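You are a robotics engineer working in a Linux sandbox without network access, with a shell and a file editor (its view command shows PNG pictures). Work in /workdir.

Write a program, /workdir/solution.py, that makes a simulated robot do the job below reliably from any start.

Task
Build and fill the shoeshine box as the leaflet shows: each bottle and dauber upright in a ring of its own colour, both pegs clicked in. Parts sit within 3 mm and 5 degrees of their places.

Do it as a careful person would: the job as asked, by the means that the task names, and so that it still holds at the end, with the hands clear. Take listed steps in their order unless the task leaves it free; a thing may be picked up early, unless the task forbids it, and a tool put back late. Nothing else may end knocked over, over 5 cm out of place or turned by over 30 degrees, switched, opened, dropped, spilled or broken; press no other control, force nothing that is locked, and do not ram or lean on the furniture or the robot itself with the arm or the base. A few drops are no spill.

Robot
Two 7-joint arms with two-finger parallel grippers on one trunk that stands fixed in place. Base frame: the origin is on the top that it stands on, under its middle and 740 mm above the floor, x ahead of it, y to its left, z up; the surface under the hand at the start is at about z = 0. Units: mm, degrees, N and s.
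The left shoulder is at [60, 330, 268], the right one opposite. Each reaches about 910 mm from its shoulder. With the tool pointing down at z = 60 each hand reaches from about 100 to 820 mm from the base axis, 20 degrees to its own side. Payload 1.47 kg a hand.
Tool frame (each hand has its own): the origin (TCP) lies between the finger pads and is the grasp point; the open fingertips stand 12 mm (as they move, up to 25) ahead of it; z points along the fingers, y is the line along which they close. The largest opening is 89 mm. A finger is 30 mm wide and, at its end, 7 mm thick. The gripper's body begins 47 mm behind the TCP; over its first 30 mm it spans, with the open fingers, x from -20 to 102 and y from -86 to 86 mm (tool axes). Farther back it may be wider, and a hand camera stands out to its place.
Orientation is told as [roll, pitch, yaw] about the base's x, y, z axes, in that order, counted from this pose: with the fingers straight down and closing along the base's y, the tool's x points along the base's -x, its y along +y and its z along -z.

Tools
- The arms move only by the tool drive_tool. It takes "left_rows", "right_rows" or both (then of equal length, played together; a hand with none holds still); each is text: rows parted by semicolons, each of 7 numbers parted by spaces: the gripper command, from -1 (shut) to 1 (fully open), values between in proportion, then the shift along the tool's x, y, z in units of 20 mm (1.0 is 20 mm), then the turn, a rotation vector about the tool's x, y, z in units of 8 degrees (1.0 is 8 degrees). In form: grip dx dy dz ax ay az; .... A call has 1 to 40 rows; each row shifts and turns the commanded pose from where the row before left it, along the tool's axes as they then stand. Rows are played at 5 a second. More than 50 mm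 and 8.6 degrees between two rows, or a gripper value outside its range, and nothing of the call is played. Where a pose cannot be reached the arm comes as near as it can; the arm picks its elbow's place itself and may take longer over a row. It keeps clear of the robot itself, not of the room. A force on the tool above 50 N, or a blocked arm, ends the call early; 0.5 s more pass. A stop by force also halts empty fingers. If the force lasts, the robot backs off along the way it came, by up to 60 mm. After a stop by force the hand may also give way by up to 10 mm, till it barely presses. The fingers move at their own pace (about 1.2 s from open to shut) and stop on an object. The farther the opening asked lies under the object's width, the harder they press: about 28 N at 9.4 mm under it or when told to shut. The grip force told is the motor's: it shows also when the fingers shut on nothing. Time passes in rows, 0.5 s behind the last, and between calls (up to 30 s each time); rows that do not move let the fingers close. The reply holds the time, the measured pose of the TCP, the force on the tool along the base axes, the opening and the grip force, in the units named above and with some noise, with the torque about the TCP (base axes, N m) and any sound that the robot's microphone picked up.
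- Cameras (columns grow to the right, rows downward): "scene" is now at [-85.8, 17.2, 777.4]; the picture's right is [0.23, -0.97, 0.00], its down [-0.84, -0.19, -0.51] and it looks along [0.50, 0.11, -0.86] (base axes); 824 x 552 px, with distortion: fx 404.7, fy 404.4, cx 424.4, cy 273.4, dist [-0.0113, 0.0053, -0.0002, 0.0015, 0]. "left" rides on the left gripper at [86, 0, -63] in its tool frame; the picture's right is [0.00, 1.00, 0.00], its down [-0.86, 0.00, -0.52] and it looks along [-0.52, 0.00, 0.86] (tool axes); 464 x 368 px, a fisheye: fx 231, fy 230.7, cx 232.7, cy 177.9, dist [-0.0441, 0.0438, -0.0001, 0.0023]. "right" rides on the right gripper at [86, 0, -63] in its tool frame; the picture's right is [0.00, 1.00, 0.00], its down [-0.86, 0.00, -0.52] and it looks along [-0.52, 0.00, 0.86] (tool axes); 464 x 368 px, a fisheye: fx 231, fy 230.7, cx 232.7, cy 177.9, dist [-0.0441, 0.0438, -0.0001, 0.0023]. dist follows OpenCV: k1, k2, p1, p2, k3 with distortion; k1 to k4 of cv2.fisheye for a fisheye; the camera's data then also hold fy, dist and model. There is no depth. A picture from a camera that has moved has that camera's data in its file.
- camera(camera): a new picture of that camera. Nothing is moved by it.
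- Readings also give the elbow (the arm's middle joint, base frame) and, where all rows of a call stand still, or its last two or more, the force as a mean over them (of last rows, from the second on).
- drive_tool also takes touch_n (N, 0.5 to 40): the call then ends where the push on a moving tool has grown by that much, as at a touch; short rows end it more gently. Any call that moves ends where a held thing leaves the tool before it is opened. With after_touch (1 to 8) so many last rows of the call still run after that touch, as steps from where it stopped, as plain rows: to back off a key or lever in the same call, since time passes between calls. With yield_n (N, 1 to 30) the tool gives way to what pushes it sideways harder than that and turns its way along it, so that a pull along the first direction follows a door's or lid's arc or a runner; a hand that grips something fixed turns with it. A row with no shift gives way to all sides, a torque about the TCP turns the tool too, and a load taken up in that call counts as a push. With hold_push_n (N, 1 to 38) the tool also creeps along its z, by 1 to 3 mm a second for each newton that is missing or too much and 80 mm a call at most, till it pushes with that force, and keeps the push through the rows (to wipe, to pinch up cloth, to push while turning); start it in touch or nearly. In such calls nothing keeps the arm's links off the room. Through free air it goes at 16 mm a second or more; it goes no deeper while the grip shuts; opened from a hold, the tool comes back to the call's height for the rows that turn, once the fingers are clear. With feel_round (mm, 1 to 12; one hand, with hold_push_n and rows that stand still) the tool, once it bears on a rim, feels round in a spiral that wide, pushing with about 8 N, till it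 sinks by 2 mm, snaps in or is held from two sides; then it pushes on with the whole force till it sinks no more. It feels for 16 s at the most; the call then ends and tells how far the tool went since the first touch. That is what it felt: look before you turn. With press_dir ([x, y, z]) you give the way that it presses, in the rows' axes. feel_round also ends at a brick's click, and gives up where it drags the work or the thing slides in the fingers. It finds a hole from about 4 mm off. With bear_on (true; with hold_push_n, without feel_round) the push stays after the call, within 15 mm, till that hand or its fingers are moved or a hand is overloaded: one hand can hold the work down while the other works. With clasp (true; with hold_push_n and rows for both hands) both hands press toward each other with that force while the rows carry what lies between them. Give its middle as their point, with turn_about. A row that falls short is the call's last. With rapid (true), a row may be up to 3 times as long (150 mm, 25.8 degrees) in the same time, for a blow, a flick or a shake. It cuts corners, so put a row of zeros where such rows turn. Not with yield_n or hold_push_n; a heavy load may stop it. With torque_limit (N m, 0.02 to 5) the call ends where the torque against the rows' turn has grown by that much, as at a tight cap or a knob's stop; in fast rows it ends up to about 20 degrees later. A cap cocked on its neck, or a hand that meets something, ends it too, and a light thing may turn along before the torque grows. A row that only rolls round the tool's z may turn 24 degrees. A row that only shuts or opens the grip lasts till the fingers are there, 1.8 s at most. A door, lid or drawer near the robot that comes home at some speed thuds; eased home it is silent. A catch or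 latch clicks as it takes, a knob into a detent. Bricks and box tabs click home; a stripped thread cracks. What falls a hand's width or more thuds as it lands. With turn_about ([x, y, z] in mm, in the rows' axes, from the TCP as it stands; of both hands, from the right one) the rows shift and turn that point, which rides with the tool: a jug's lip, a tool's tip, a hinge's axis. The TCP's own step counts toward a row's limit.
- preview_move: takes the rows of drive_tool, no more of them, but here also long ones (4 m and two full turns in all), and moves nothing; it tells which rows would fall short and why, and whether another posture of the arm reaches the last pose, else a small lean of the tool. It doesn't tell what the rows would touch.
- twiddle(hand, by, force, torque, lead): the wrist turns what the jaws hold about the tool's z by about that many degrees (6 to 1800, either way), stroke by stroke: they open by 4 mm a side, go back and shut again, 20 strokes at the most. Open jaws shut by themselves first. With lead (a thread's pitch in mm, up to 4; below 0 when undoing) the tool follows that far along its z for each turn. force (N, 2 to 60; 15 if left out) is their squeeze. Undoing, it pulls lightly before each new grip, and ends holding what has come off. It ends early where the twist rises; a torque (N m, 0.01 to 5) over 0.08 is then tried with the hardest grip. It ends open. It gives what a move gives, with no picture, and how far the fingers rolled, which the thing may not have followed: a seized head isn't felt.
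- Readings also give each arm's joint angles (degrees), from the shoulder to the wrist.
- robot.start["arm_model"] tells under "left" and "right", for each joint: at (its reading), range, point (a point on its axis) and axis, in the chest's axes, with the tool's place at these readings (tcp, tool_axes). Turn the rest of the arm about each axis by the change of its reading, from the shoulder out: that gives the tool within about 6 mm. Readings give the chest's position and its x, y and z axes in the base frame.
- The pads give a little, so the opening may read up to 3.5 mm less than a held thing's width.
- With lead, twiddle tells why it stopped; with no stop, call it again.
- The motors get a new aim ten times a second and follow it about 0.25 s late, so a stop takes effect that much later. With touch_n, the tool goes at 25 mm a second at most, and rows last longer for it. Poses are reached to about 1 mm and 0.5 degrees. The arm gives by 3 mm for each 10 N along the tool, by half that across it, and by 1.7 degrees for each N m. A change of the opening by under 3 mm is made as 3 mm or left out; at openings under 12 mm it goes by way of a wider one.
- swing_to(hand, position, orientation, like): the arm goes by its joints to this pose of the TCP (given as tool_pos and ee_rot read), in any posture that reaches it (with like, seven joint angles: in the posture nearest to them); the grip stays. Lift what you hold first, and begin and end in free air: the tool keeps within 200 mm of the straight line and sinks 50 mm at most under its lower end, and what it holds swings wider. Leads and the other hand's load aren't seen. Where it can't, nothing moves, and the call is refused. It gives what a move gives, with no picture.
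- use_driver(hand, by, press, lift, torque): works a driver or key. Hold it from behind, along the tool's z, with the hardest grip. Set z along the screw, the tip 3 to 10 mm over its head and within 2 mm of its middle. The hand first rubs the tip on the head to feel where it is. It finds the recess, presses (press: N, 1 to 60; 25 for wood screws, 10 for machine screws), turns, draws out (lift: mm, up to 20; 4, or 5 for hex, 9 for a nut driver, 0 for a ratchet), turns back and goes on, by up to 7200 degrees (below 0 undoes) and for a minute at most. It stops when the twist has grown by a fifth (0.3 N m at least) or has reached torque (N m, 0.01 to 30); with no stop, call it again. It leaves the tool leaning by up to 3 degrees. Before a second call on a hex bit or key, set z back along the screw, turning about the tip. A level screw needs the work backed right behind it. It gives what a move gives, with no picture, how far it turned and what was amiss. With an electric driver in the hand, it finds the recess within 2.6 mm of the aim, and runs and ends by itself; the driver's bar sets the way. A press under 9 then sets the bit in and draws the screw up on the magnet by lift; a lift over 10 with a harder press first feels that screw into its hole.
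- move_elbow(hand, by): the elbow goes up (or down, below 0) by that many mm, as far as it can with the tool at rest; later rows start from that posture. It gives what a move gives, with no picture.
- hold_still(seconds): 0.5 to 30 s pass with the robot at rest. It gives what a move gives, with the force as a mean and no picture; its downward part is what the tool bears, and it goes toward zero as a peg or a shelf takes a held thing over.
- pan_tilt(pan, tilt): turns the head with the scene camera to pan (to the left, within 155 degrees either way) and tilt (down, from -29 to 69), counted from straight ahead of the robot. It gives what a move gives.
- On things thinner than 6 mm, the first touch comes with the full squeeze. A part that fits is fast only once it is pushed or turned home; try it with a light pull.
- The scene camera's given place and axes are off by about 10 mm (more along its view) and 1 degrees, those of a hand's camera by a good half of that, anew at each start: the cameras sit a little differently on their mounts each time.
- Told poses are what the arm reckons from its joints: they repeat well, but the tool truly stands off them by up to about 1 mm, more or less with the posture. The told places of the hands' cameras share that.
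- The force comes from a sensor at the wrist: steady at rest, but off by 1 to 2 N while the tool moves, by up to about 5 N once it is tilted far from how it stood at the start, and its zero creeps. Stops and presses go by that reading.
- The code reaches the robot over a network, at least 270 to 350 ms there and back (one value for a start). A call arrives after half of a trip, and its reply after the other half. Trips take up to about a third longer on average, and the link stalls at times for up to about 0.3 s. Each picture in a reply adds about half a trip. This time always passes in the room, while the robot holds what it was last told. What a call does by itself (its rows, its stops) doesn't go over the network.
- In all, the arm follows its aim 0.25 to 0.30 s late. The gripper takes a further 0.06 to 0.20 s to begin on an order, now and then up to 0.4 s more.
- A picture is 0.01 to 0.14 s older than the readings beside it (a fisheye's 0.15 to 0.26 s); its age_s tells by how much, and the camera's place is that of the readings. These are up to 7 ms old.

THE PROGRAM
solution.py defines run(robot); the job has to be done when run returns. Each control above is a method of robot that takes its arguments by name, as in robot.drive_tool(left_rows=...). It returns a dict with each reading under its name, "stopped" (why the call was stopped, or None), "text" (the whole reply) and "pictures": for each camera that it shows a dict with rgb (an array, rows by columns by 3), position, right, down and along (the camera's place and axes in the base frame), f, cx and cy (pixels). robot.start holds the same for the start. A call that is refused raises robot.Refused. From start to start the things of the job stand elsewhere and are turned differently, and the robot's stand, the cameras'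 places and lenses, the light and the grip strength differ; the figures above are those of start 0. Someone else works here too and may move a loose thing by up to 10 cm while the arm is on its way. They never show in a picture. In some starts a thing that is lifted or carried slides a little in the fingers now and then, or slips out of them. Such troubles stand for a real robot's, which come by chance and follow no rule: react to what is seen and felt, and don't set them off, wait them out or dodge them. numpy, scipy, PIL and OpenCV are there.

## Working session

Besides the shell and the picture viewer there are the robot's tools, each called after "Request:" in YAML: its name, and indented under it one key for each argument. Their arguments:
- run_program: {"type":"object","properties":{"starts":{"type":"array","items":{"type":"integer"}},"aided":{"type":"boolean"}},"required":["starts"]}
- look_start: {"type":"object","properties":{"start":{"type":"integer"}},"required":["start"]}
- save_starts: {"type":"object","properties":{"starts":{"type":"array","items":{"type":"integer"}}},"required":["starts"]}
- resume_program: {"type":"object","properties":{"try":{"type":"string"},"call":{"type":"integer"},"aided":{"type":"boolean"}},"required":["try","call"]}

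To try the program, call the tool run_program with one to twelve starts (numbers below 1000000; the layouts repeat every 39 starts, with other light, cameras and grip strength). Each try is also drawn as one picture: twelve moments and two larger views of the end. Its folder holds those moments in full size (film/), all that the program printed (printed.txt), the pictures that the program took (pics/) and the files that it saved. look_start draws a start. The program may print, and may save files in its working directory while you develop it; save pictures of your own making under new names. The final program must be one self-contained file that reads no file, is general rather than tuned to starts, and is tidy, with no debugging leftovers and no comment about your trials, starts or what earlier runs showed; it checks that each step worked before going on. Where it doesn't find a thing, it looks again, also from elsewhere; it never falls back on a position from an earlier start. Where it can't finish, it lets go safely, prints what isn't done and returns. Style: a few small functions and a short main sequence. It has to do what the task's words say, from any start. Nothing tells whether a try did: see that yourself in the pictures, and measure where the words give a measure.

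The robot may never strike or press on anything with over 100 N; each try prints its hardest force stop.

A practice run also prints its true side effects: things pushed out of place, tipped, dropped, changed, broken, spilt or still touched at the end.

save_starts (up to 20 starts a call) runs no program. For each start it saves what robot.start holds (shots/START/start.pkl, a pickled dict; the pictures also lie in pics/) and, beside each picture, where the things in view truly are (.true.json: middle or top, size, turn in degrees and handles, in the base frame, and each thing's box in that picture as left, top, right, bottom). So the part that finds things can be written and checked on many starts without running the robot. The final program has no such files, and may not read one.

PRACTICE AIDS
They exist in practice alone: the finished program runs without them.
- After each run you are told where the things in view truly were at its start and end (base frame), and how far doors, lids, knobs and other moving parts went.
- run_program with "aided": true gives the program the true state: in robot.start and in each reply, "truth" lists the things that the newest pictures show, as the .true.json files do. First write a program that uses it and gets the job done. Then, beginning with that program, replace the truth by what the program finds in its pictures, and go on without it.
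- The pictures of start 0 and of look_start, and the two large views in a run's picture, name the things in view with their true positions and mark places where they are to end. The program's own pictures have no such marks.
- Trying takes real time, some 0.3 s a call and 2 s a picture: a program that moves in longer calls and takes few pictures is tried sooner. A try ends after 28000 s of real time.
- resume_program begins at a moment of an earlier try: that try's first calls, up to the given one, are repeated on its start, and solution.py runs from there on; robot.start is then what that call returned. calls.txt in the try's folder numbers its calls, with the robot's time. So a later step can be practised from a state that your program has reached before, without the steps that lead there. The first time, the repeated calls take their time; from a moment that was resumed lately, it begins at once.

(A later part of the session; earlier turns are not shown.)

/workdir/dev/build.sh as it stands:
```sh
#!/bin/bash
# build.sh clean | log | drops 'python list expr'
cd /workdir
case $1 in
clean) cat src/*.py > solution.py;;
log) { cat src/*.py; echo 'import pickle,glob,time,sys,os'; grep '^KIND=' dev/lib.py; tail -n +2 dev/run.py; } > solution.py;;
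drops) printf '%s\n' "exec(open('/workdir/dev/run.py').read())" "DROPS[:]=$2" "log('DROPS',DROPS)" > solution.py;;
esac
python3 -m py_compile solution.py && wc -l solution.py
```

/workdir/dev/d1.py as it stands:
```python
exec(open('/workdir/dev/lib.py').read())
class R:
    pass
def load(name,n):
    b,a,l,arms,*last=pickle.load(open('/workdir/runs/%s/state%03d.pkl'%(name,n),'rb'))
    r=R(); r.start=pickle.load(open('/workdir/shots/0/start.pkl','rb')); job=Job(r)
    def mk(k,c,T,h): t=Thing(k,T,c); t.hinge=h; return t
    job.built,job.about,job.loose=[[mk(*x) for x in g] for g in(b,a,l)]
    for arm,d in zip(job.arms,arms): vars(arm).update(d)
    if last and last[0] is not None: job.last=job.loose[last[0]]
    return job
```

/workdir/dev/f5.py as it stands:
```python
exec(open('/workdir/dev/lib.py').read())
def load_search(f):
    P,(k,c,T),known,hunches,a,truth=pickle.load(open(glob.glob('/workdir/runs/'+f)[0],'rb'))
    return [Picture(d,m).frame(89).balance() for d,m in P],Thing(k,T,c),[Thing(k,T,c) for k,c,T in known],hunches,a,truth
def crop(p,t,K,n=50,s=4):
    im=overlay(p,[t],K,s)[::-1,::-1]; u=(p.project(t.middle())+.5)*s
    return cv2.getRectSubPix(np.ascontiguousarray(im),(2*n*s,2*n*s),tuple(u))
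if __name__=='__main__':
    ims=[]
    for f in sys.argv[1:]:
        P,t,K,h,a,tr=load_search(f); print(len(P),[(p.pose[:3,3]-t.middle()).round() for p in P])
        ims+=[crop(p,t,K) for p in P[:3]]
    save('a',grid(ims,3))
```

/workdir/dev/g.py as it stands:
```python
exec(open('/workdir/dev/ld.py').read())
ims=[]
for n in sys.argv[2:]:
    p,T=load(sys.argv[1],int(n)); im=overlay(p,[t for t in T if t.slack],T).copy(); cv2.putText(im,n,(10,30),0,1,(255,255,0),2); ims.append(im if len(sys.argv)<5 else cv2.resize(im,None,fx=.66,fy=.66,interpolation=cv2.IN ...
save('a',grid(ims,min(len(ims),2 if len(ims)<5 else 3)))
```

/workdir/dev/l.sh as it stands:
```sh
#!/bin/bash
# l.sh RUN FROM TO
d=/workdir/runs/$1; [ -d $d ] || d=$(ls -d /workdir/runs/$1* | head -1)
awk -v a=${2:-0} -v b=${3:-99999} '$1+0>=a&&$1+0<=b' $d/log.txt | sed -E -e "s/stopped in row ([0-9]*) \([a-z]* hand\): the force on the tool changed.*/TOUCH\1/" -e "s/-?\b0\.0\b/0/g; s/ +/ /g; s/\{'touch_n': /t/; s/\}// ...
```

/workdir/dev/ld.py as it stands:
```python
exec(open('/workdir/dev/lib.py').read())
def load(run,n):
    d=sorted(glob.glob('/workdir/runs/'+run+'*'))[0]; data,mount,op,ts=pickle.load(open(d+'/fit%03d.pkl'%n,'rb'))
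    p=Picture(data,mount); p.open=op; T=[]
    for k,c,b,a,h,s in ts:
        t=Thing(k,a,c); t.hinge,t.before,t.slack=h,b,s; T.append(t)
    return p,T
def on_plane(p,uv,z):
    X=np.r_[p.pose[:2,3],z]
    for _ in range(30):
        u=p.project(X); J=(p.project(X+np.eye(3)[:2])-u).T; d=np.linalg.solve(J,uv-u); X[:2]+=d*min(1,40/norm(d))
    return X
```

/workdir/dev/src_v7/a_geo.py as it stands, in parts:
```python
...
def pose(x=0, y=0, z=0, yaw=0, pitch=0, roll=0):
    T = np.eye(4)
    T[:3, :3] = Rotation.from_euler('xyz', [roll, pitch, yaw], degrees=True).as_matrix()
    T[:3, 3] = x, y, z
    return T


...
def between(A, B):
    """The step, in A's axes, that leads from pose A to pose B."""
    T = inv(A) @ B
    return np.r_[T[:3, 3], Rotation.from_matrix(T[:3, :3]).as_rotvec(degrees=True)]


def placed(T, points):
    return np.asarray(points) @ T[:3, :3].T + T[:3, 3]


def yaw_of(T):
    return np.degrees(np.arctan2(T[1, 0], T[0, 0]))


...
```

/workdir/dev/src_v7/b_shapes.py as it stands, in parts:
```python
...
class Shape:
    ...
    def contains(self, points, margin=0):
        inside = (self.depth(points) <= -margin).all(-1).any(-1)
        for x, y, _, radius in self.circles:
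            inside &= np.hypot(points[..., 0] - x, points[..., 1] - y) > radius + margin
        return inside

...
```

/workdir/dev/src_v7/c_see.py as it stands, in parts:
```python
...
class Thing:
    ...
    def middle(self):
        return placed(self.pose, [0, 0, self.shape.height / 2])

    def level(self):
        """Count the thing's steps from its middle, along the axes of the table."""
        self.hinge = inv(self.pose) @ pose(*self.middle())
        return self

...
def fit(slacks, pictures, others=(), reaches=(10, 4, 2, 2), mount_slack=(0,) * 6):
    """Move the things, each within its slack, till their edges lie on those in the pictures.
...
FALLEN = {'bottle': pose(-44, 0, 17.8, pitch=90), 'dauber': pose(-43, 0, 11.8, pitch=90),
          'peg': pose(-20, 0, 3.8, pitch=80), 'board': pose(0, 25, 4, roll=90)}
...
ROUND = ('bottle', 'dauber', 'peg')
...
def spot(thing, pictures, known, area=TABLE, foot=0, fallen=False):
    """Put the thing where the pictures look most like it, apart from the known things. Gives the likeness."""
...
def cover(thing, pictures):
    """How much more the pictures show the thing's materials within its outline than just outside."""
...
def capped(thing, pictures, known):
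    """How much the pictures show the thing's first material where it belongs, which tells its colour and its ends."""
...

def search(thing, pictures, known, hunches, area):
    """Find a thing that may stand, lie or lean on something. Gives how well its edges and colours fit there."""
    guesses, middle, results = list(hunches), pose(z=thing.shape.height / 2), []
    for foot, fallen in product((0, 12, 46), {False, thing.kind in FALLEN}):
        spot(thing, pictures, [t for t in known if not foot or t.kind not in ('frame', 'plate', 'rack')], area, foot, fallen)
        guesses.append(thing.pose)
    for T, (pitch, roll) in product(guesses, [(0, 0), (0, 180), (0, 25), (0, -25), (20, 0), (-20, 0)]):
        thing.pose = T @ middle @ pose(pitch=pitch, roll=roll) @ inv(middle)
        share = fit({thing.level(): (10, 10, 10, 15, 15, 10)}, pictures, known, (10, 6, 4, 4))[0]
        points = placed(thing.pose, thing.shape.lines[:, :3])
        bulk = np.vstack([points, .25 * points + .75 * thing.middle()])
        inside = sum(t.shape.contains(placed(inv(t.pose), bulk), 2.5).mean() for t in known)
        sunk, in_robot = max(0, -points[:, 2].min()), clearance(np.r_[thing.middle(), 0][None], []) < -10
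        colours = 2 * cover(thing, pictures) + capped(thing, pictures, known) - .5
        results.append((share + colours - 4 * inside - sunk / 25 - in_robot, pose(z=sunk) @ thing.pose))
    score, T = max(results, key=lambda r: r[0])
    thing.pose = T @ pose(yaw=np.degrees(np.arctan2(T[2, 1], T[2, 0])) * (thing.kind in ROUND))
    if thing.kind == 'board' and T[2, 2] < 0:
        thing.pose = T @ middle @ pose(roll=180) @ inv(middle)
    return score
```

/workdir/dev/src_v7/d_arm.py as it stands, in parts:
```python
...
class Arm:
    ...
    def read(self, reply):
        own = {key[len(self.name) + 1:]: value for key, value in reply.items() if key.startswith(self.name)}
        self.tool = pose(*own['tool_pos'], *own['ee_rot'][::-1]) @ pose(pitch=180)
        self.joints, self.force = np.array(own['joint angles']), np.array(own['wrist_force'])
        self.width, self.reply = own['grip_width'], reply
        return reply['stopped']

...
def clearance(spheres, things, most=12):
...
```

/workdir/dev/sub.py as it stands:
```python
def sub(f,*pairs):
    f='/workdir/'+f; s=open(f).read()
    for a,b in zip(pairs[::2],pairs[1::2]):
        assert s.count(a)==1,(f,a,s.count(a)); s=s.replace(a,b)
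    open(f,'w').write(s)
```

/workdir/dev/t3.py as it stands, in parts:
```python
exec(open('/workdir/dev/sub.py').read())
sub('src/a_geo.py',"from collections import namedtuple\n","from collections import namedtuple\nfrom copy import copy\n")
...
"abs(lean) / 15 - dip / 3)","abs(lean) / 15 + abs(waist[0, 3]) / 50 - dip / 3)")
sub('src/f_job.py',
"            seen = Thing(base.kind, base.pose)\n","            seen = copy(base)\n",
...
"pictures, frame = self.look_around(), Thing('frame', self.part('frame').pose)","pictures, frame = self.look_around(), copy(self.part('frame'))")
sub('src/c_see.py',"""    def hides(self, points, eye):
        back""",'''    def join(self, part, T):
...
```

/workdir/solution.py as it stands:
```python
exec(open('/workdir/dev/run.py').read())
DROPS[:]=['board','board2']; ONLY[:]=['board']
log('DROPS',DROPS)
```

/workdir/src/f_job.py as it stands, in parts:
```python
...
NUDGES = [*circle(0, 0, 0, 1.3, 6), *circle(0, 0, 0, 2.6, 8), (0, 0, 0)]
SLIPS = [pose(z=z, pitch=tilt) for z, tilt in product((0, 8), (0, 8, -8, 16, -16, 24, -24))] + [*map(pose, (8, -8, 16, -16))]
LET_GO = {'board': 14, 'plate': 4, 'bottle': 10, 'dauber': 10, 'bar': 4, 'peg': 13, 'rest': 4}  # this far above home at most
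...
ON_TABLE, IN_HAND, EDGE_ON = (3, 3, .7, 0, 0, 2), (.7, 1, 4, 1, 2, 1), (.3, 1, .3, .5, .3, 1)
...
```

```bash
cd /workdir; cat > /tmp/q.py <<'E'
exec(open('/workdir/dev/d1.py').read())
import re
for n in '042_start280','042_start266':
  for f in sorted(glob.glob('/workdir/runs/%s/state*'%n)):
    k=int(f[-7:-4]); job=load(n,k)
    print(n,k,[(t.middle().round(1).tolist(),round(np.degrees(np.arccos(t.pose[2,2]))),round(yaw_of(t.pose))) if t.pose is not None else None for t in job.loose if t.kind=='board'])
E
python3 /tmp/q.py; grep -E 'search' runs/042_start280/log.txt | cut -c1-120 | head -8;  python3 dev/f5.py '042_start280/search124*' '042_start280/search196*' '042_start266/search122*'
```

```text
042_start280 47 [([189.3, -291.3, 31.0], 0, 90), ([239.4, -290.6, 31.0], 0, 90)]
042_start280 55 [([189.3, -291.3, 31.0], 0, 90), ([239.0, -290.3, 30.7], 0, 90)]
042_start280 124 [([190.5, -287.9, 31.0], 0, 90), ([185.7, -291.3, 31.0], 7, 90)]
042_start280 132 [([190.2, -284.0, 30.8], 0, 90), ([185.7, -291.3, 31.0], 7, 90)]
042_start280 196 [([206.8, -270.8, 27.0], 41, 90), ([190.6, -287.7, 31.0], 0, 90)]
042_start280 204 [([207.8, -270.6, 26.7], 41, 90), ([190.6, -287.7, 31.0], 0, 90)]
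042_start280 268 [([207.2, -270.7, 27.0], 41, 90), ([190.4, -288.0, 31.0], 0, 90)]
042_start280 276 [([206.9, -271.0, 26.9], 41, 89), ([190.4, -288.0, 31.0], 0, 90)]
042_start280 361 [([180.6, -290.7, 32.6], 4, 90), ([207.8, -270.7, 26.4], 43, 90)]
042_start280 368 [([180.6, -290.7, 32.6], 4, 90), ([207.8, -270.7, 26.4], 43, 90)]
042_start280 453 [([186.4, -290.2, 32.4], 9, 90), ([207.9, -271.1, 27.7], 42, 90)]
042_start280 462 [([186.4, -290.2, 32.4], 9, 90), ([209.2, -270.6, 27.6], 42, 90)]
042_start280 463 [([186.4, -290.2, 32.4], 9, 90), ([209.2, -270.6, 27.6], 42, 90)]
042_start266 47 [([289.7, -540.0, 31.0], 0, 90), ([239.8, -539.9, 31.0], 0, 90)]
042_start266 55 [([289.7, -540.0, 31.0], 0, 90), ([239.5, -540.0, 30.8], 0, 90)]
042_start266 180 [([293.2, -539.3, 30.8], 7, 90), ([405.5, -239.6, 63.3], 19, 88)]
042_start266 189 [([293.2, -539.3, 30.8], 7, 90), ([405.5, -239.6, 63.3], 19, 88)]
042_start266 268 [([293.5, -539.4, 30.5], 6, 90), ([296.8, -543.3, 80.4], 1, 90)]
042_start266 278 [([293.5, -539.4, 30.5], 6, 90), ([296.0, -543.3, 80.5], 1, 90)]
042_start266 339 [([292.9, -539.4, 30.6], 8, 90), ([274.7, -494.6, 44.9], 80, 89)]
042_start266 348 [([292.9, -539.4, 30.6], 8, 90), ([274.7, -494.6, 44.9], 80, 89)]
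042_start266 429 [([292.7, -539.4, 31.0], 7, 90), ([269.3, -496.3, 31.7], 1, 85)]
042_start266 438 [([293.6, -539.3, 31.0], 7, 90), ([269.3, -496.3, 31.7], 1, 85)]
042_start266 461 [([269.3, -496.3, 31.7], 1, 85)]
042_start266 469 [([268.9, -496.3, 31.2], 1, 85)]
042_start266 537 [([171.8, -511.6, 6.3], 85, 90)]
042_start266 547 [([171.3, -514.2, 4.3], 85, 90)]
042_start266 549 [([171.3, -514.2, 4.3], 85, 90)]
042_start266 555 [([171.3, -514.2, 4.3], 85, 90)]
104 search12 board q1.92 [207.2 -270.1 28.3]  err[-0.8 -1.1 1.3] tilt41/41 165s
124 search3 board q1.83 [185.7 -291.3 31.0]  err[-1.3 -1.3 0.0] tilt7/9 26s
176 search12 board q1.90 [207.2 -270.3 27.8]  err[-0.8 -0.3 0.8] tilt42/41 34s
196 search3 board q1.55 [206.8 -270.8 27.0]  err[-1.2 -0.8 -0.0] tilt41/41 23s
248 search12 board q1.90 [207.9 -270.0 27.2]  err[-0.1 0.0 0.2] tilt41/41 40s
268 search3 board q1.55 [207.2 -270.7 27.0]  err[-0.8 -0.7 0.0] tilt41/41 15s
320 search12 board q1.98 [204.9 -269.2 37.7]  err[-3.1 0.8 10.7] tilt53/41 25s
340 search3 board q1.84 [180.6 -290.7 32.6]  err[-6.4 -0.7 -0.4] tilt4/9 6s
3 [array([-13.,  49., 234.]), array([137.,  64., 203.]), array([ 14., -22., 234.])]
3 [array([-34.,  28., 238.]), array([114.,  43., 208.]), array([ -6., -43., 237.])]
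12 [array([ 110., 1068.,  416.]), array([261., 760., 442.]), array([205., 446., 409.]), array([-73., 407., 409.]), array([ 53., 669., 409.]), array([-121., 1159.,  389.]), array([ 105., -141.,  415.]), array([250., 160., 440.]), array([193., 473., 408.]), array([-78., 498., 409.]), array([ 57., 259., 409.]), array([-116., -231.,  389.])]
```

View /workdir/v/a.png

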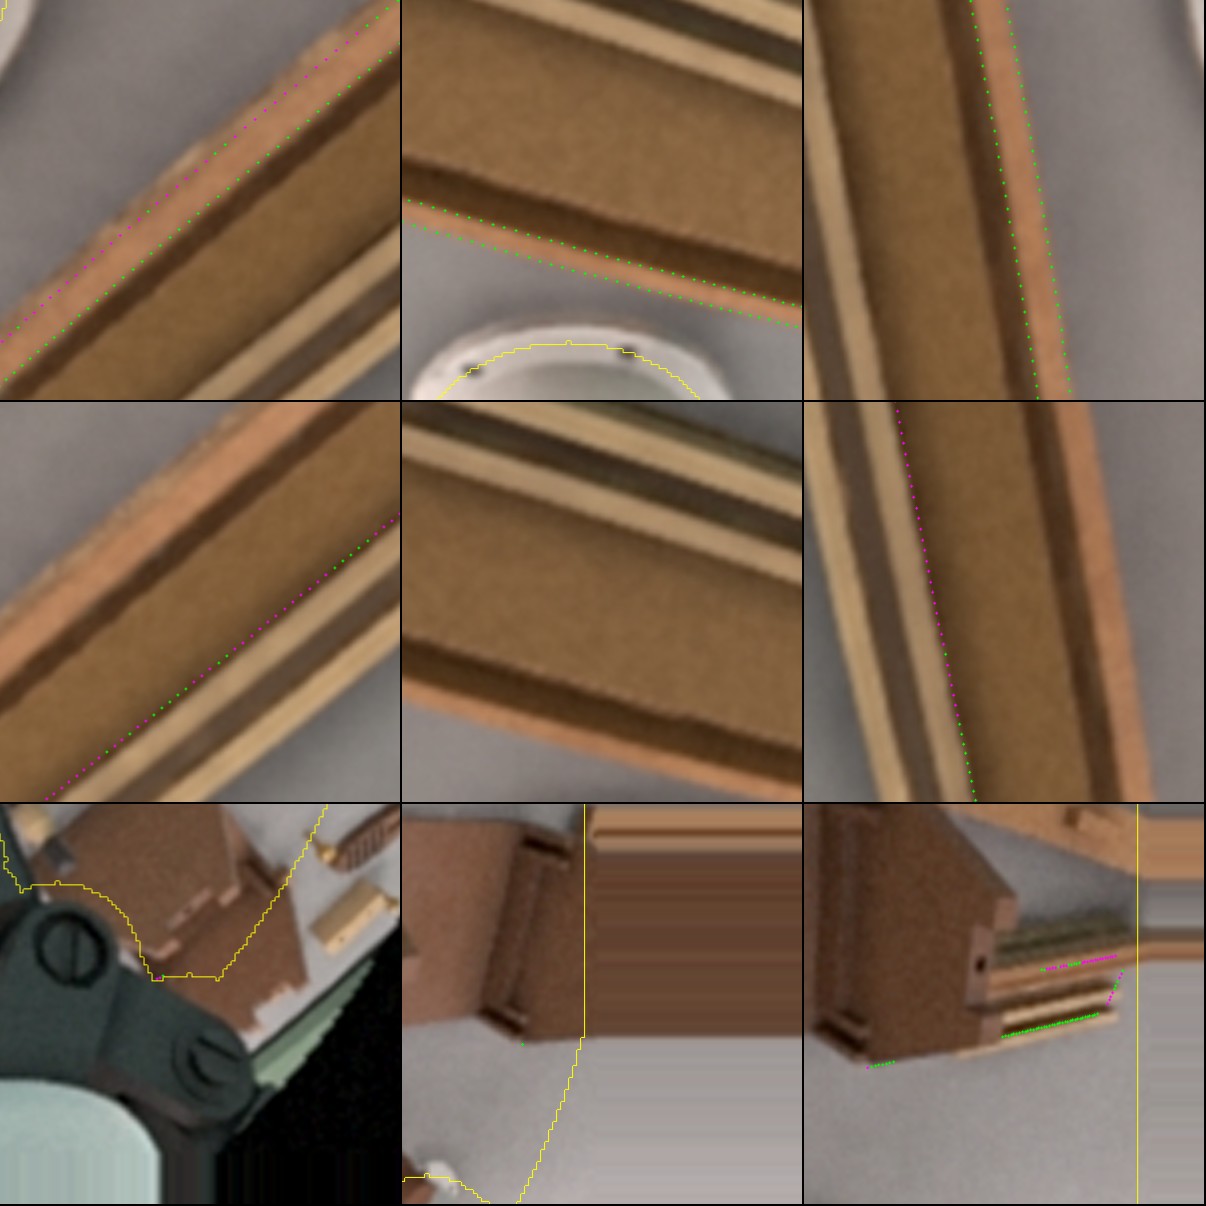

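```bash
cd /workdir; W=170 dev/l.sh 042_start284 234 275; grep -h -A3 hand_over runs/042_start*/log.txt | grep fit1 | cut -c1-110; python3 dev/g.py 042_start284 249 257
```

```text
234 search3 board q2.88 [129.3 -194.7 5.3] err[0.3 -0.7 1.3] tilt88/90 17s
234 take right board [136.8 -140.3 26.0] twist14 lean-0 w50
 242 fit1 board [0.8 1.3 -1.3 0 0 0.1] q0.91 err[1.1 0.6 -0.1] tilt88/90
 243 r t5 [137.3 -137.3 24.3] F [0 -0.2 0] M [0.01, 0, -0.01] w 66.5 
 243 lower -0.4
 244 fingers 0 -> 50.2 
244 hand_over right board
 250 fit1 board [-0.1 -3.3 -0.2 0.2 -0.1 1.2] q0.24 err[-14.8 -25.3 31.8] tilt135/45
 250 fit1 board [0 -2.0 0.3 0 -0.1 1.0] q0.27 err[-13.3 -20.4 24.8] tilt135/45
 250 fit1 board [-0.1 0.4 0 0 0 0.3] q0.27 err[-15.1 -33.9 34.0] tilt135/45
 250 fit1 board [0 -4.5 0.3 0.3 0.1 3.1] q0.20 err[-10.7 -11.6 22.6] tilt136/45
 250 fit1 board [0 1.9 0 -0.1 0 -0.9] q0.20 err[-14.2 -41.5 37.6] tilt135/45
 250 fit1 board [0 -5.3 -0.2 0.3 -0.1 -0.4] q0.37 err[-7.6 -8.9 16.1] tilt135/45
 250 fit1 board [0 1.9 0 -0.1 0 0] q0.18 err[-12.2 -46.3 43.7] tilt135/45
 250 fit1 board [-0.1 -5.1 0 0.2 0 2.5] q0.19 err[-14.7 -17.2 28.1] tilt135/45
 250 fit1 board [0.1 -1.6 0 0 0 1.0] q0.28 err[-13.3 -15.2 19.0] tilt135/45
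 250 fit1 board [0 1.9 0 -0.1 0 0.2] q0.25 err[-14.9 -29.3 27.2] tilt135/45
 250 fit1 board [0.1 -3.3 -0.1 0.1 0.1 1.7] q0.32 err[-10.8 -8.0 15.4] tilt136/45
 250 fit1 board [0 3.5 0 -0.1 0 -0.7] q0.18 err[-14.1 -36.7 31.0] tilt135/45
 250 fit1 board [0 -1.4 0.4 0.1 0 -0.7] q0.32 err[-7.2 -5.8 7.0] tilt135/45
 250 fit1 board [0 4.5 0 -0.1 0 -1.1] q0.15 err[-12.1 -43.2 35.5] tilt136/45
 250 fit1 board [0 -3.7 -0.1 0.2 -0.1 1.1] q0.24 err[-6.8 -25.1 31.9] tilt135/45
 250 fit1 board [-0.1 -2.9 -0.1 0.1 0 1.5] q0.26 err[-22.8 -25.0 31.6] tilt135/45
 250 fit1 board [0.2 -6.0 0 0.2 0.1 2.7] q0.27 err[1.5 -22.3 34.5] tilt135/45
 250 fit1 board [-0.1 -3.4 -0.2 0.2 0 1.3] q0.26 err[-30.8 -24.8 31.9] tilt135/45
251 take left board [390.0 16.3 226.3] twist44 lean0 w8
 257 fit1 board [0 -1.6 0.2 0 0 0.4] q0.14 err[-14.0 -29.6 28.2] tilt45/45
 258 l t5 [390.0 15.3 225.5] F [0 -0.2 -0.5] M [0.02, -0.01, -0.04] w 23.9 
 258 lower -0.8
 259 fingers 0 -> 0 
 260 fingers 24 -> 23.9 
260 take FAILED the fingers missed it
260 hand_over FAILED the fingers missed it
266 set_down right board
 272 fit1 board [0 -0.9 -0.1 0 -0.3 1.3] q0.13 err[-9.6 11.4 40.4] tilt90/91
 272 fit1 board [-0.1 -1.3 0.2 0.1 0.7 1.5] q0.20 err[-8.1 10.8 31.1] tilt90/91
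 272 fit1 board [0 -1.2 0 0 0 0.1] q0.18 err[-10.2 10.9 48.0] tilt90/91
 272 fit1 board [0 -0.9 0 0 -0.1 0.4] q0.24 err[-7.6 8.2 24.6] tilt90/91
 272 fit1 board [0 -2.7 0 0.1 0 1.0] q0.14 err[-7.9 11.9 55.9] tilt90/91
 272 fit1 board [-0.1 -2.4 0 0.1 -0.2 1.9] q0.17 err[-3.3 7.9 17.5] tilt91/91
 272 fit1 board [0 -2.9 0 0.1 0 2.1] q0.09 err[-5.6 11.4 63.6] tilt89/91
 272 fit1 board [0 -3.6 0 0.1 0 2.1] q0.17 err[-7.1 13.8 31.9] tilt90/91
 272 fit1 board [0 -2.4 0.1 0.1 0.2 0.8] q0.25 err[-7.9 11.2 23.8] tilt90/91
 272 fit1 board [0 0 0 0 0 -1.6] q0.15 err[-12.3 8.8 39.9] tilt90/91
 272 fit1 board [-0.1 -1.1 -0.2 0.1 -0.5 0.5] q0.19 err[-7.7 8.5 17.1] tilt90/91
 272 fit1 board [0 -2.2 0 0.1 0 1.2] q0.13 err[-8.1 11.7 47.9] tilt90/91
 272 fit1 board [0 -0.9 -0.1 0.1 -0.3 -1.6] q0.08 err[-6.8 4.4 9.7] tilt89/91
 272 fit1 board [0 -2.7 0 0.1 0 1.7] q0.10 err[-6.0 10.9 55.6] tilt90/91
 272 fit1 board [0 -0.5 0.1 0 0.1 -1.4] q0.15 err[-6.0 3.5 39.8] tilt90/91
 272 fit1 board [0 0.5 0 0 -0.1 -1.2] q0.18 err[-17.9 14.4 40.1] tilt90/91
 272 fit1 board [0 -1.2 0.1 0 0.1 -1.5] q0.16 err[0 -1.8 39.7] tilt90/91
 272 fit1 board [0 0.7 0 0 0 -1.1] q0.19 err[-23.6 20.0 40.0] tilt90/91
273 NEWPLACE side board [172.0, -92.0, 36.0] [0, 72.0] 135.0 tools [289.4 709.9 360.6] [210.5 -129.1 290.2]
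274 NEWPLACE side board [170.0, -89.0, 4.0] [0, 9.0] 135.0 tools [289.4 709.9 360.6] [211.8 -131.4 70.8]
 274 r t3 [210.0 -129.3 23.5] F [-0.2 -0.1 0.6] M [0.06, -0.01, 0] w 50.2 TOUCH24
 274 lower -0.1
 275 fingers 66 -> 66.1 
   174 fit1 board [-0.1 -0.3 -0.4 0.1 -0.2 0.3] q0.83 err[-0.7 -0.2 -0.1] tilt135/44
   181 fit1 board [0.6 -0.3 -0.2 -0.0 0.0 0.2] q0.83 err[-0.4 -0.3 -1.2] tilt45/45
   297 fit1 board [-0.1 0.6 -0.4 0.1 -0.2 0.3] q0.88 err[-1.0 0.1 -0.9] tilt135/44
   304 fit1 board [2.0 -0.2 0.0 0.0 -0.0 -0.6] q0.78 err[1.0 -0.2 -1.0] tilt45/45
   186 fit1 board [0.3 0.4 0.1 -0.0 0.1 0.2] q0.96 err[-0.1 0.4 -1.2] tilt135/44
   193 fit1 board [1.5 -1.9 0.6 0.0 0.0 0.3] q0.82 err[1.5 -0.9 -0.4] tilt45/44
   168 fit1 board [-0.1 -0.5 -0.3 0.1 -0.3 -0.3] q0.45 err[-0.1 -2.5 1.7] tilt45/134
   175 fit1 board [0.0 4.9 -0.2 -0.0 0.0 -0.9] q0.28 err[-1.0 1.9 1.8] tilt45/134
   283 fit1 board [0.1 -0.1 -0.1 0.0 0.3 -0.2] q0.66 err[-1.0 -0.7 0.0] tilt135/44
   290 fit1 board [-0.1 1.6 -0.5 0.0 -0.0 0.0] q0.82 err[-0.1 0.6 -0.5] tilt45/44
   167 fit1 board [-0.5 0.5 0.1 -0.0 -0.1 0.3] q0.92 err[-1.2 -0.6 -1.1] tilt45/47
   174 fit1 board [-0.9 1.6 0.1 0.0 0.0 -0.1] q0.71 err[-0.9 -0.4 -1.9] tilt45/46
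   301 fit1 board [-0.1 0.9 0.3 -0.0 -0.0 -0.1] q0.89 err[1.7 -0.2 -0.1] tilt135/137
   308 fit1 board [0.1 0.1 -0.1 -0.0 -0.0 -0.5] q0.67 err[2.1 -0.9 -0.1] tilt45/136
   250 fit1 board [-0.1 -3.3 -0.2 0.2 -0.1 1.2] q0.24 err[-14.8 -25.3 31.8] tilt135/45
   250 fit1 board [0.0 -2.0 0.3 0.0 -0.1 1.0] q0.27 err[-13.3 -20.4 24.8] tilt135/45
   250 fit1 board [-0.1 0.4 -0.0 -0.0 -0.0 0.3] q0.27 err[-15.1 -33.9 34.0] tilt135/45
   272 fit1 board [-0.0 -0.9 -0.1 -0.0 -0.3 1.3] q0.13 err[-9.6 11.4 40.4] tilt90/91
   272 fit1 board [-0.1 -1.3 0.2 0.1 0.7 1.5] q0.20 err[-8.1 10.8 31.1] tilt90/91
   357 fit1 board [-0.0 2.7 -0.1 -0.2 -0.3 0.0] q0.97 err[-0.4 -0.1 -1.2] tilt46/133
   364 fit1 board [0.8 0.6 -0.1 0.0 -0.0 -0.4] q0.71 err[0.8 0.6 -1.1] tilt45/134
   268 fit1 board [0.0 0.7 -0.3 0.0 0.0 0.0] q0.86 err[0.9 -1.6 0.8] tilt45/45
   275 fit1 board [-0.7 3.2 -0.3 -0.0 0.0 0.2] q0.71 err[0.3 2.2 -0.3] tilt45/45
   370 fit1 board [-0.2 0.9 0.3 0.1 -1.1 0.7] q0.74 err[-0.1 -0.9 2.6] tilt45/135
   377 fit1 board [-0.8 -1.4 -0.3 -0.0 0.0 -0.9] q0.83 err[-0.8 -1.4 1.7] tilt45/135Traceback (most recent call last):
  File "/workdir/dev/g.py", line 4, in <module>
    p,T=load(sys.argv[1],int(n)); im=overlay(p,[t for t in T if t.slack],T).copy(); cv2.putText(im,n,(10,30),0,1,(255,255,0),2); ims.append(im if len(sys.argv)<5 else cv2.resize(im,None,fx=.66,fy=.66,interpolation=cv2.INTER_AREA))
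        ~~~~^^^^^^^^^^^^^^^^^^^^
  File "<string>", line 3, in load
FileNotFoundError: [Errno 2] No such file or directory: '/workdir/runs/042_start284/fit249.pkl'
```

```bash
cd /workdir; cat dev/g.py; grep -n "def load" -A6 dev/lib.py; cat dev/f9.py
```

```text
exec(open('/workdir/dev/ld.py').read())
ims=[]
for n in sys.argv[2:]:
    p,T=load(sys.argv[1],int(n)); im=overlay(p,[t for t in T if t.slack],T).copy(); cv2.putText(im,n,(10,30),0,1,(255,255,0),2); ims.append(im if len(sys.argv)<5 else cv2.resize(im,None,fx=.66,fy=.66,interpolation=cv2.INTER_AREA))
save('a',grid(ims,min(len(ims),2 if len(ims)<5 else 3)))
exec(open('/workdir/dev/f5.py').read().split("if __name__")[0])
from multiprocessing import Pool
def one(f):
    P,t,K,h,a,truth=load_search(f[14:]); old=t.middle()
    S=search(t,P,K,h,*a)
    c=[o for o in truth if KIND.get(o['name'])==t.kind]; o=min(c,key=lambda o:norm(o['centre']-t.middle()))
    return '%s n%d S%.2f e%s tilt%.0f/%.0f old e%.0f'%(f[14:].replace('_start','/').replace('search','')[:-4],len(P),S,(t.middle()-o['centre']).round(),np.degrees(np.arccos(t.pose[2,2])),o['tilt'],min(norm(o['centre']-old) for o in c))
if __name__=='__main__':
    for r in Pool(2).imap(one,[f for a in sys.argv[1:] for f in sorted(glob.glob('/workdir/runs/'+a))]): print(r,flush=True)
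```

```bash
cd /workdir; python3 - <<'E'
exec(open('dev/sub.py').read())
sub('src/c_see.py',
"""        bulk = np.vstack([points, .25 * points + .75 * thing.middle()])
        inside = sum(t.shape.contains(placed(inv(t.pose), bulk), 2.5).mean() for t in known)
""", """        core = .25 * points + .75 * thing.middle()
        inside = sum(t.shape.contains(placed(inv(t.pose), part), margin).mean()
                     for t, (part, margin) in product(known, [(points, 2.5), (core, -1.5)]))
""", "share + colours - 4 * inside", "share + colours - 2 * inside",
"""        thing.pose = T @ middle @ pose(roll=180) @ inv(middle)
""", """        thing.pose = T @ middle @ pose(roll=180) @ inv(middle)
    if thing.kind == 'board' and thing.middle()[2] < 7.5:
        thing.pose = pose(*thing.middle()[:2], yaw=yaw_of(T)) @ FALLEN['board']
""")
sub('src/f_job.py', "SLIPS = [pose(z=z, pitch=tilt) for z, tilt in product((0, 8), (0, 8, -8, 16, -16, 24, -24))] + [*map(pose, (8, -8, 16, -16))]",
"SLIPS = ([pose(z=z, pitch=tilt) for z, tilt in product((0, 8), (0, 8, -8, 16, -16, 24, -24))]\n         + [pose(x) for x in (8, -8, 16, -16)] + [pose(pitch=tilt) for tilt in (32, -32, 40, -40, 48, -48)])")
E
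cat dev/ld.py; cat > /tmp/q.py <<'E'
exec(open('/workdir/dev/ld.py').read())
exec(open('/workdir/dev/d1.py').read().split('\n',1)[1].replace('def load','def loadj'))
for n in 250,272:
    p,T=load('042_start284',n); t=[t for t in T if t.slack][0]; ex=t.before if hasattr(t,'before') else t.pose
    P=pickle.load(open('/workdir/runs/042_start284/fit%d.pkl'%n,'rb')); ex=[x[2] for x in P[3] if x[5]][0]
    for slip in SLIPS[-8:]:
        t.pose=ex@t.hinge@slip@inv(t.hinge); q=fit({t:EDGE_ON},[p],T,(10,6,4,3,2))[0]; print(n,between(np.eye(4),slip),round(q,2),t.middle()-placed(ex,[0,0,25]))
E
python3 /tmp/q.py; time OMP_NUM_THREADS=1 python3 dev/f9.py '042_start280/search[12]*' '042_start266/search[15]*'
```

```text
exec(open('/workdir/dev/lib.py').read())
def load(run,n):
    d=sorted(glob.glob('/workdir/runs/'+run+'*'))[0]; data,mount,op,ts=pickle.load(open(d+'/fit%03d.pkl'%n,'rb'))
    p=Picture(data,mount); p.open=op; T=[]
    for k,c,b,a,h,s in ts:
        t=Thing(k,a,c); t.hinge,t.before,t.slack=h,b,s; T.append(t)
    return p,T
def on_plane(p,uv,z):
    X=np.r_[p.pose[:2,3],z]
    for _ in range(30):
        u=p.project(X); J=(p.project(X+np.eye(3)[:2])-u).T; d=np.linalg.solve(J,uv-u); X[:2]+=d*min(1,40/norm(d))
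    return X
250 [16.  0.  0.  0.  0.  0.] 0.27 [16.29  5.87  6.07]
250 [-16.   0.   0.   0.   0.   0.] 0.27 [-16.03   3.4    3.47]
250 [ 0.  0.  0.  0. 32.  0.] 0.44 [ 10.83  19.64 -20.05]
250 [  0.   0.   0.   0. -32.   0.] 0.21 [  5.63 -23.66  20.22]
250 [ 0.  0.  0.  0. 40.  0.] 0.61 [ 18.36  25.55 -26.26]
250 [  0.   0.   0.   0. -40.   0.] 0.24 [  9.63 -27.68  25.85]
250 [ 0.  0.  0.  0. 48.  0.] 0.07 [ 23.19  28.29 -28.76]
250 [  0.   0.   0.   0. -48.   0.] 0.22 [ 14.58 -31.28  31.07]
272 [16.  0.  0.  0.  0.  0.] 0.16 [ 11.06 -11.62  -0.28]
272 [-16.   0.   0.   0.   0.   0.] 0.2 [-12.48  10.12   0.01]
272 [ 0.  0.  0.  0. 32.  0.] 0.18 [  7.98  -8.26 -29.41]
272 [  0.   0.   0.   0. -32.   0.] 0.08 [ 5.36 -2.98 30.98]
272 [ 0.  0.  0.  0. 40.  0.] 0.72 [ 12.32 -13.13 -36.7 ]
272 [  0.   0.   0.   0. -40.   0.] 0.09 [ 7.56 -6.52 37.81]
272 [ 0.  0.  0.  0. 48.  0.] 0.01 [ 15.93 -16.43 -40.47]
272 [  0.   0.   0.   0. -48.   0.] 0.08 [ 11.03 -10.14  44.05]
042/280/104_board n12 S1.91 e[-1. -1.  1.] tilt41/41 old e2
042/280/124_board n3 S1.21 e[-1. -2.  5.] tilt42/41 old e2
042/280/176_board n12 S1.90 e[-1. -0.  1.] tilt41/41 old e1
042/280/196_board n3 S1.54 e[-1. -1. -0.] tilt41/41 old e1
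042/280/248_board n12 S1.92 e[-0.  0. -0.] tilt41/41 old e0
042/280/268_board n3 S1.55 e[-1. -1.  0.] tilt41/41 old e1
042/266/104_board n12 S1.72 e[-1. -0. -1.] tilt10/9 old e2
042/266/122_board n12 S1.28 e[-1. 37. 21.] tilt72/29 old e42
042/266/141_board n12 S1.28 e[-1. 37. 21.] tilt72/29 old e42
042/266/161_board n12 S0.68 e[116. 331.  -2.] tilt84/29 old e12
042/266/180_board n3 S0.96 e[ 4. -0.  5.] tilt37/29 old e6
042/266/515_board n12 S2.75 e[-1. -1.  0.] tilt90/90 old e2
042/266/537_board n3 S2.67 e[-0.  1.  0.] tilt90/90 old e3
real	1m41.838s
user	3m20.954s
sys	0m0.227s
```

```bash
cd /workdir; python3 - <<'E'
exec(open('dev/sub.py').read())
s=open('src/c_see.py').read(); i=s.index('def search(')
s=s[:i]+'''def rated(thing, guess, pitch, roll, pictures, known):
    """Fit a thing freely from this guess, tilted so. Gives how well its edges and colours match, and its pose."""
    middle = pose(z=thing.shape.height / 2)
    thing.pose = guess @ middle @ pose(pitch=pitch, roll=roll) @ inv(middle)
    share = fit({thing.level(): (10, 10, 10, 15, 15, 10)}, pictures, known, (10, 6, 4, 4))[0]
    points = placed(thing.pose, thing.shape.lines[:, :3])
    parts = (points, 2.5), (.25 * points + .75 * thing.middle(), -1.5)
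    inside = sum(t.shape.contains(placed(inv(t.pose), part), margin).mean() for t, (part, margin) in product(known, parts))
    sunk, in_robot = max(0, -points[:, 2].min()), clearance(np.r_[thing.middle(), 0][None], []) < -10
    colours = 2 * cover(thing, pictures) + capped(thing, pictures, known) - .5
    return share + colours - 2 * inside - sunk / 25 - in_robot, pose(z=sunk) @ thing.pose


def search(thing, pictures, known, hunches, area):
    """Find a thing that may stand, lie or lean on something. Gives how well it matches there."""
    guesses, results = list(hunches), []
    for foot, fallen in product((0, 12, 46), {False, thing.kind in FALLEN}):
        spot(thing, pictures, [t for t in known if not foot or t.kind not in ('frame', 'plate', 'rack')], area, foot, fallen)
        guesses.append(thing.pose)
    for tilts in [(0, 0), (0, 180), (0, 25), (0, -25), (20, 0), (-20, 0)], [(0, 0), (0, 12), (0, -12), (0, 40), (0, -40)]:
        results += [rated(thing, T, *tilt, pictures, known) for T, tilt in product(guesses, tilts)]
        score, T = max(results, key=lambda r: r[0])
        guesses = [T]
    thing.pose = T @ pose(yaw=np.degrees(np.arctan2(T[2, 1], T[2, 0])) * (thing.kind in ROUND))
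    if thing.kind == 'board' and thing.middle()[2] < 7.5:
        thing.pose = pose(*thing.middle()[:2], yaw=yaw_of(T)) @ FALLEN['board']
    elif thing.kind == 'board' and T[2, 2] < 0:
        thing.pose = T @ pose(z=thing.shape.height, roll=180)
    return score
'''
open('src/c_see.py','w').write(s)
E
time OMP_NUM_THREADS=1 python3 dev/f9.py '042_start280/search1[0-9]*' '042_start266/search[1-4]*'
```

```text
042/280/104_board n12 S1.92 e[-1. -1.  2.] tilt41/41 old e2
042/280/124_board n3 S1.44 e[-0. -2.  1.] tilt42/41 old e2
042/280/176_board n12 S1.91 e[-1. -0.  1.] tilt42/41 old e1
042/280/196_board n3 S1.57 e[-0. -1. -1.] tilt40/41 old e1
042/266/104_board n12 S1.72 e[-1. -0. -1.] tilt10/9 old e2
042/266/122_board n12 S1.28 e[-1. 35. 21.] tilt68/29 old e42
042/266/141_board n12 S1.28 e[-1. 37. 21.] tilt72/29 old e42
042/266/161_board n12 S0.68 e[116. 331.  -2.] tilt84/29 old e12
042/266/180_board n3 S0.96 e[ 4. -0.  5.] tilt37/29 old e6
042/266/232_board n12 S1.78 e[-1. -0. -0.] tilt10/9 old e2
042/266/250_board n12 S1.27 e[-2. -6. 18.] tilt75/29 old e20
042/266/268_board n3 S1.33 e[ 4. -3. 49.] tilt1/9 old e50
042/266/321_board n12 S1.73 e[-1. -0. -1.] tilt10/9 old e2
042/266/339_board n12 S1.25 e[-4.  0.  4.] tilt41/29 old e16
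042/266/392_board n12 S1.99 e[-2. -0. -0.] tilt10/9 old e2
042/266/410_board n12 S1.63 e[-11.  -5.   2.] tilt23/0 old e12
042/266/429_board n3 S1.65 e[0. 1. 1.] tilt1/0 old e1
real	2m24.769s
user	4m42.204s
sys	0m0.193s
```

```bash
cd /workdir; ls runs/041_start2{67,69,72,73,76}/search* | wc -l; cat > /tmp/f10.py <<'E'
exec(open('/workdir/dev/f9.py').read().split("if __name__=='__main__':\n    for r")[0])
fs=[f for f in sorted(glob.glob('/workdir/runs/041_start2*/search*')) if 'board' not in f and len(pickle.load(open(f,'rb'))[0])<6]
print(len(fs))
for r in Pool(2).imap(one,fs): print(r,flush=True)
E
time OMP_NUM_THREADS=1 python3 /tmp/f10.py > /tmp/o.txt; head -1 /tmp/o.txt; python3 - <<'E'
import re
for l in open('/tmp/o.txt').read().split('\n')[1:-1]:
    e=[float(x) for x in re.search(r'e\[(.*?)\]',l)[1].split()]; a,b=map(int,re.search(r'tilt(\d+)/(\d+)',l).groups())
    if max(map(abs,e))>1.5 or abs(a-b)>3: print(l)
E
```

```text
92
81
041/268/958_peg n3 S2.18 e[-0. -1.  2.] tilt76/80 old e1
041/269/303_redbottle n3 S2.58 e[ 1. -1.  3.] tilt92/90 old e3
041/269/576_reddauber n3 S1.70 e[0. 0. 2.] tilt90/90 old e2
041/269/835_peg n3 S2.09 e[2. 1. 1.] tilt79/80 old e2
041/269/934_peg n3 S2.08 e[2. 0. 1.] tilt80/80 old e2
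041/273/262_plate n3 S1.95 e[2. 1. 1.] tilt1/0 old e2
041/273/333_plate n3 S1.99 e[2. 1. 1.] tilt1/0 old e2
041/273/431_redbottle n3 S2.63 e[ 1.  2. -0.] tilt91/90 old e3
041/273/609_browndauber n3 S1.75 e[ 2.  2. -0.] tilt90/90 old e3
041/273/707_browndauber n3 S1.80 e[ 2.  2. -0.] tilt91/90 old e3
041/273/731_bluedauber n3 S0.90 e[ 1. -2. -0.] tilt91/90 old e2
041/275/1122_peg n3 S0.12 e[-194. -107.   46.] tilt91/44 old e230
041/275/1228_peg n3 S0.06 e[-194.  -92.   45.] tilt91/44 old e221
041/275/1334_peg n3 S0.11 e[-197.  -29.   43.] tilt92/44 old e204
041/275/1439_peg n3 S0.17 e[-193. -103.   47.] tilt91/44 old e225
041/275/982_peg n3 S0.07 e[-189. -114.   42.] tilt90/44 old e224
real	2m55.529s
user	5m45.855s
sys	0m0.607s
```

```bash
cd /workdir
dev/build.sh clean; rm -rf dev/src_v8; cp -r src dev/src_v8; python3 -m pyflakes solution.py 2>&1 | head; awk 'length>130' solution.py | cut -c1-60; OMP_NUM_THREADS=1 python3 dev/p1.py 1 7 12 13 21 34 | cut -c1-150
```

```text
1245 solution.py
python3.13: No module named pyflakes
        near = (norm(local[:, :2], axis=1) - radii < thing.s
    ways = [(turn, 0) for turn in range(0, 360, 180 if thing
            best = max((plan(self.arms, t, [g for grips in k
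1 2s  boaR:11,12/l-30 pegR:2,11/l15/r120
7 2s  boaR:11,12/l-30 boaR:5,12/l-30/r122 dauL:9,11/l15/r134
12 4s  boaR:11,12/l-30 RELAY-boaR:11,12/l30/o62 botL:12,12/l30
13 2s  boaR:11,12/l-30 botL:7,12/l15/r129 pegR:6,12/l30/r121
21 4s  boaR:11,12/l-30 RELAY-boaR:11,12/l30/o62
34 3s  boaR:6,12 botR:5,6/l-30
```

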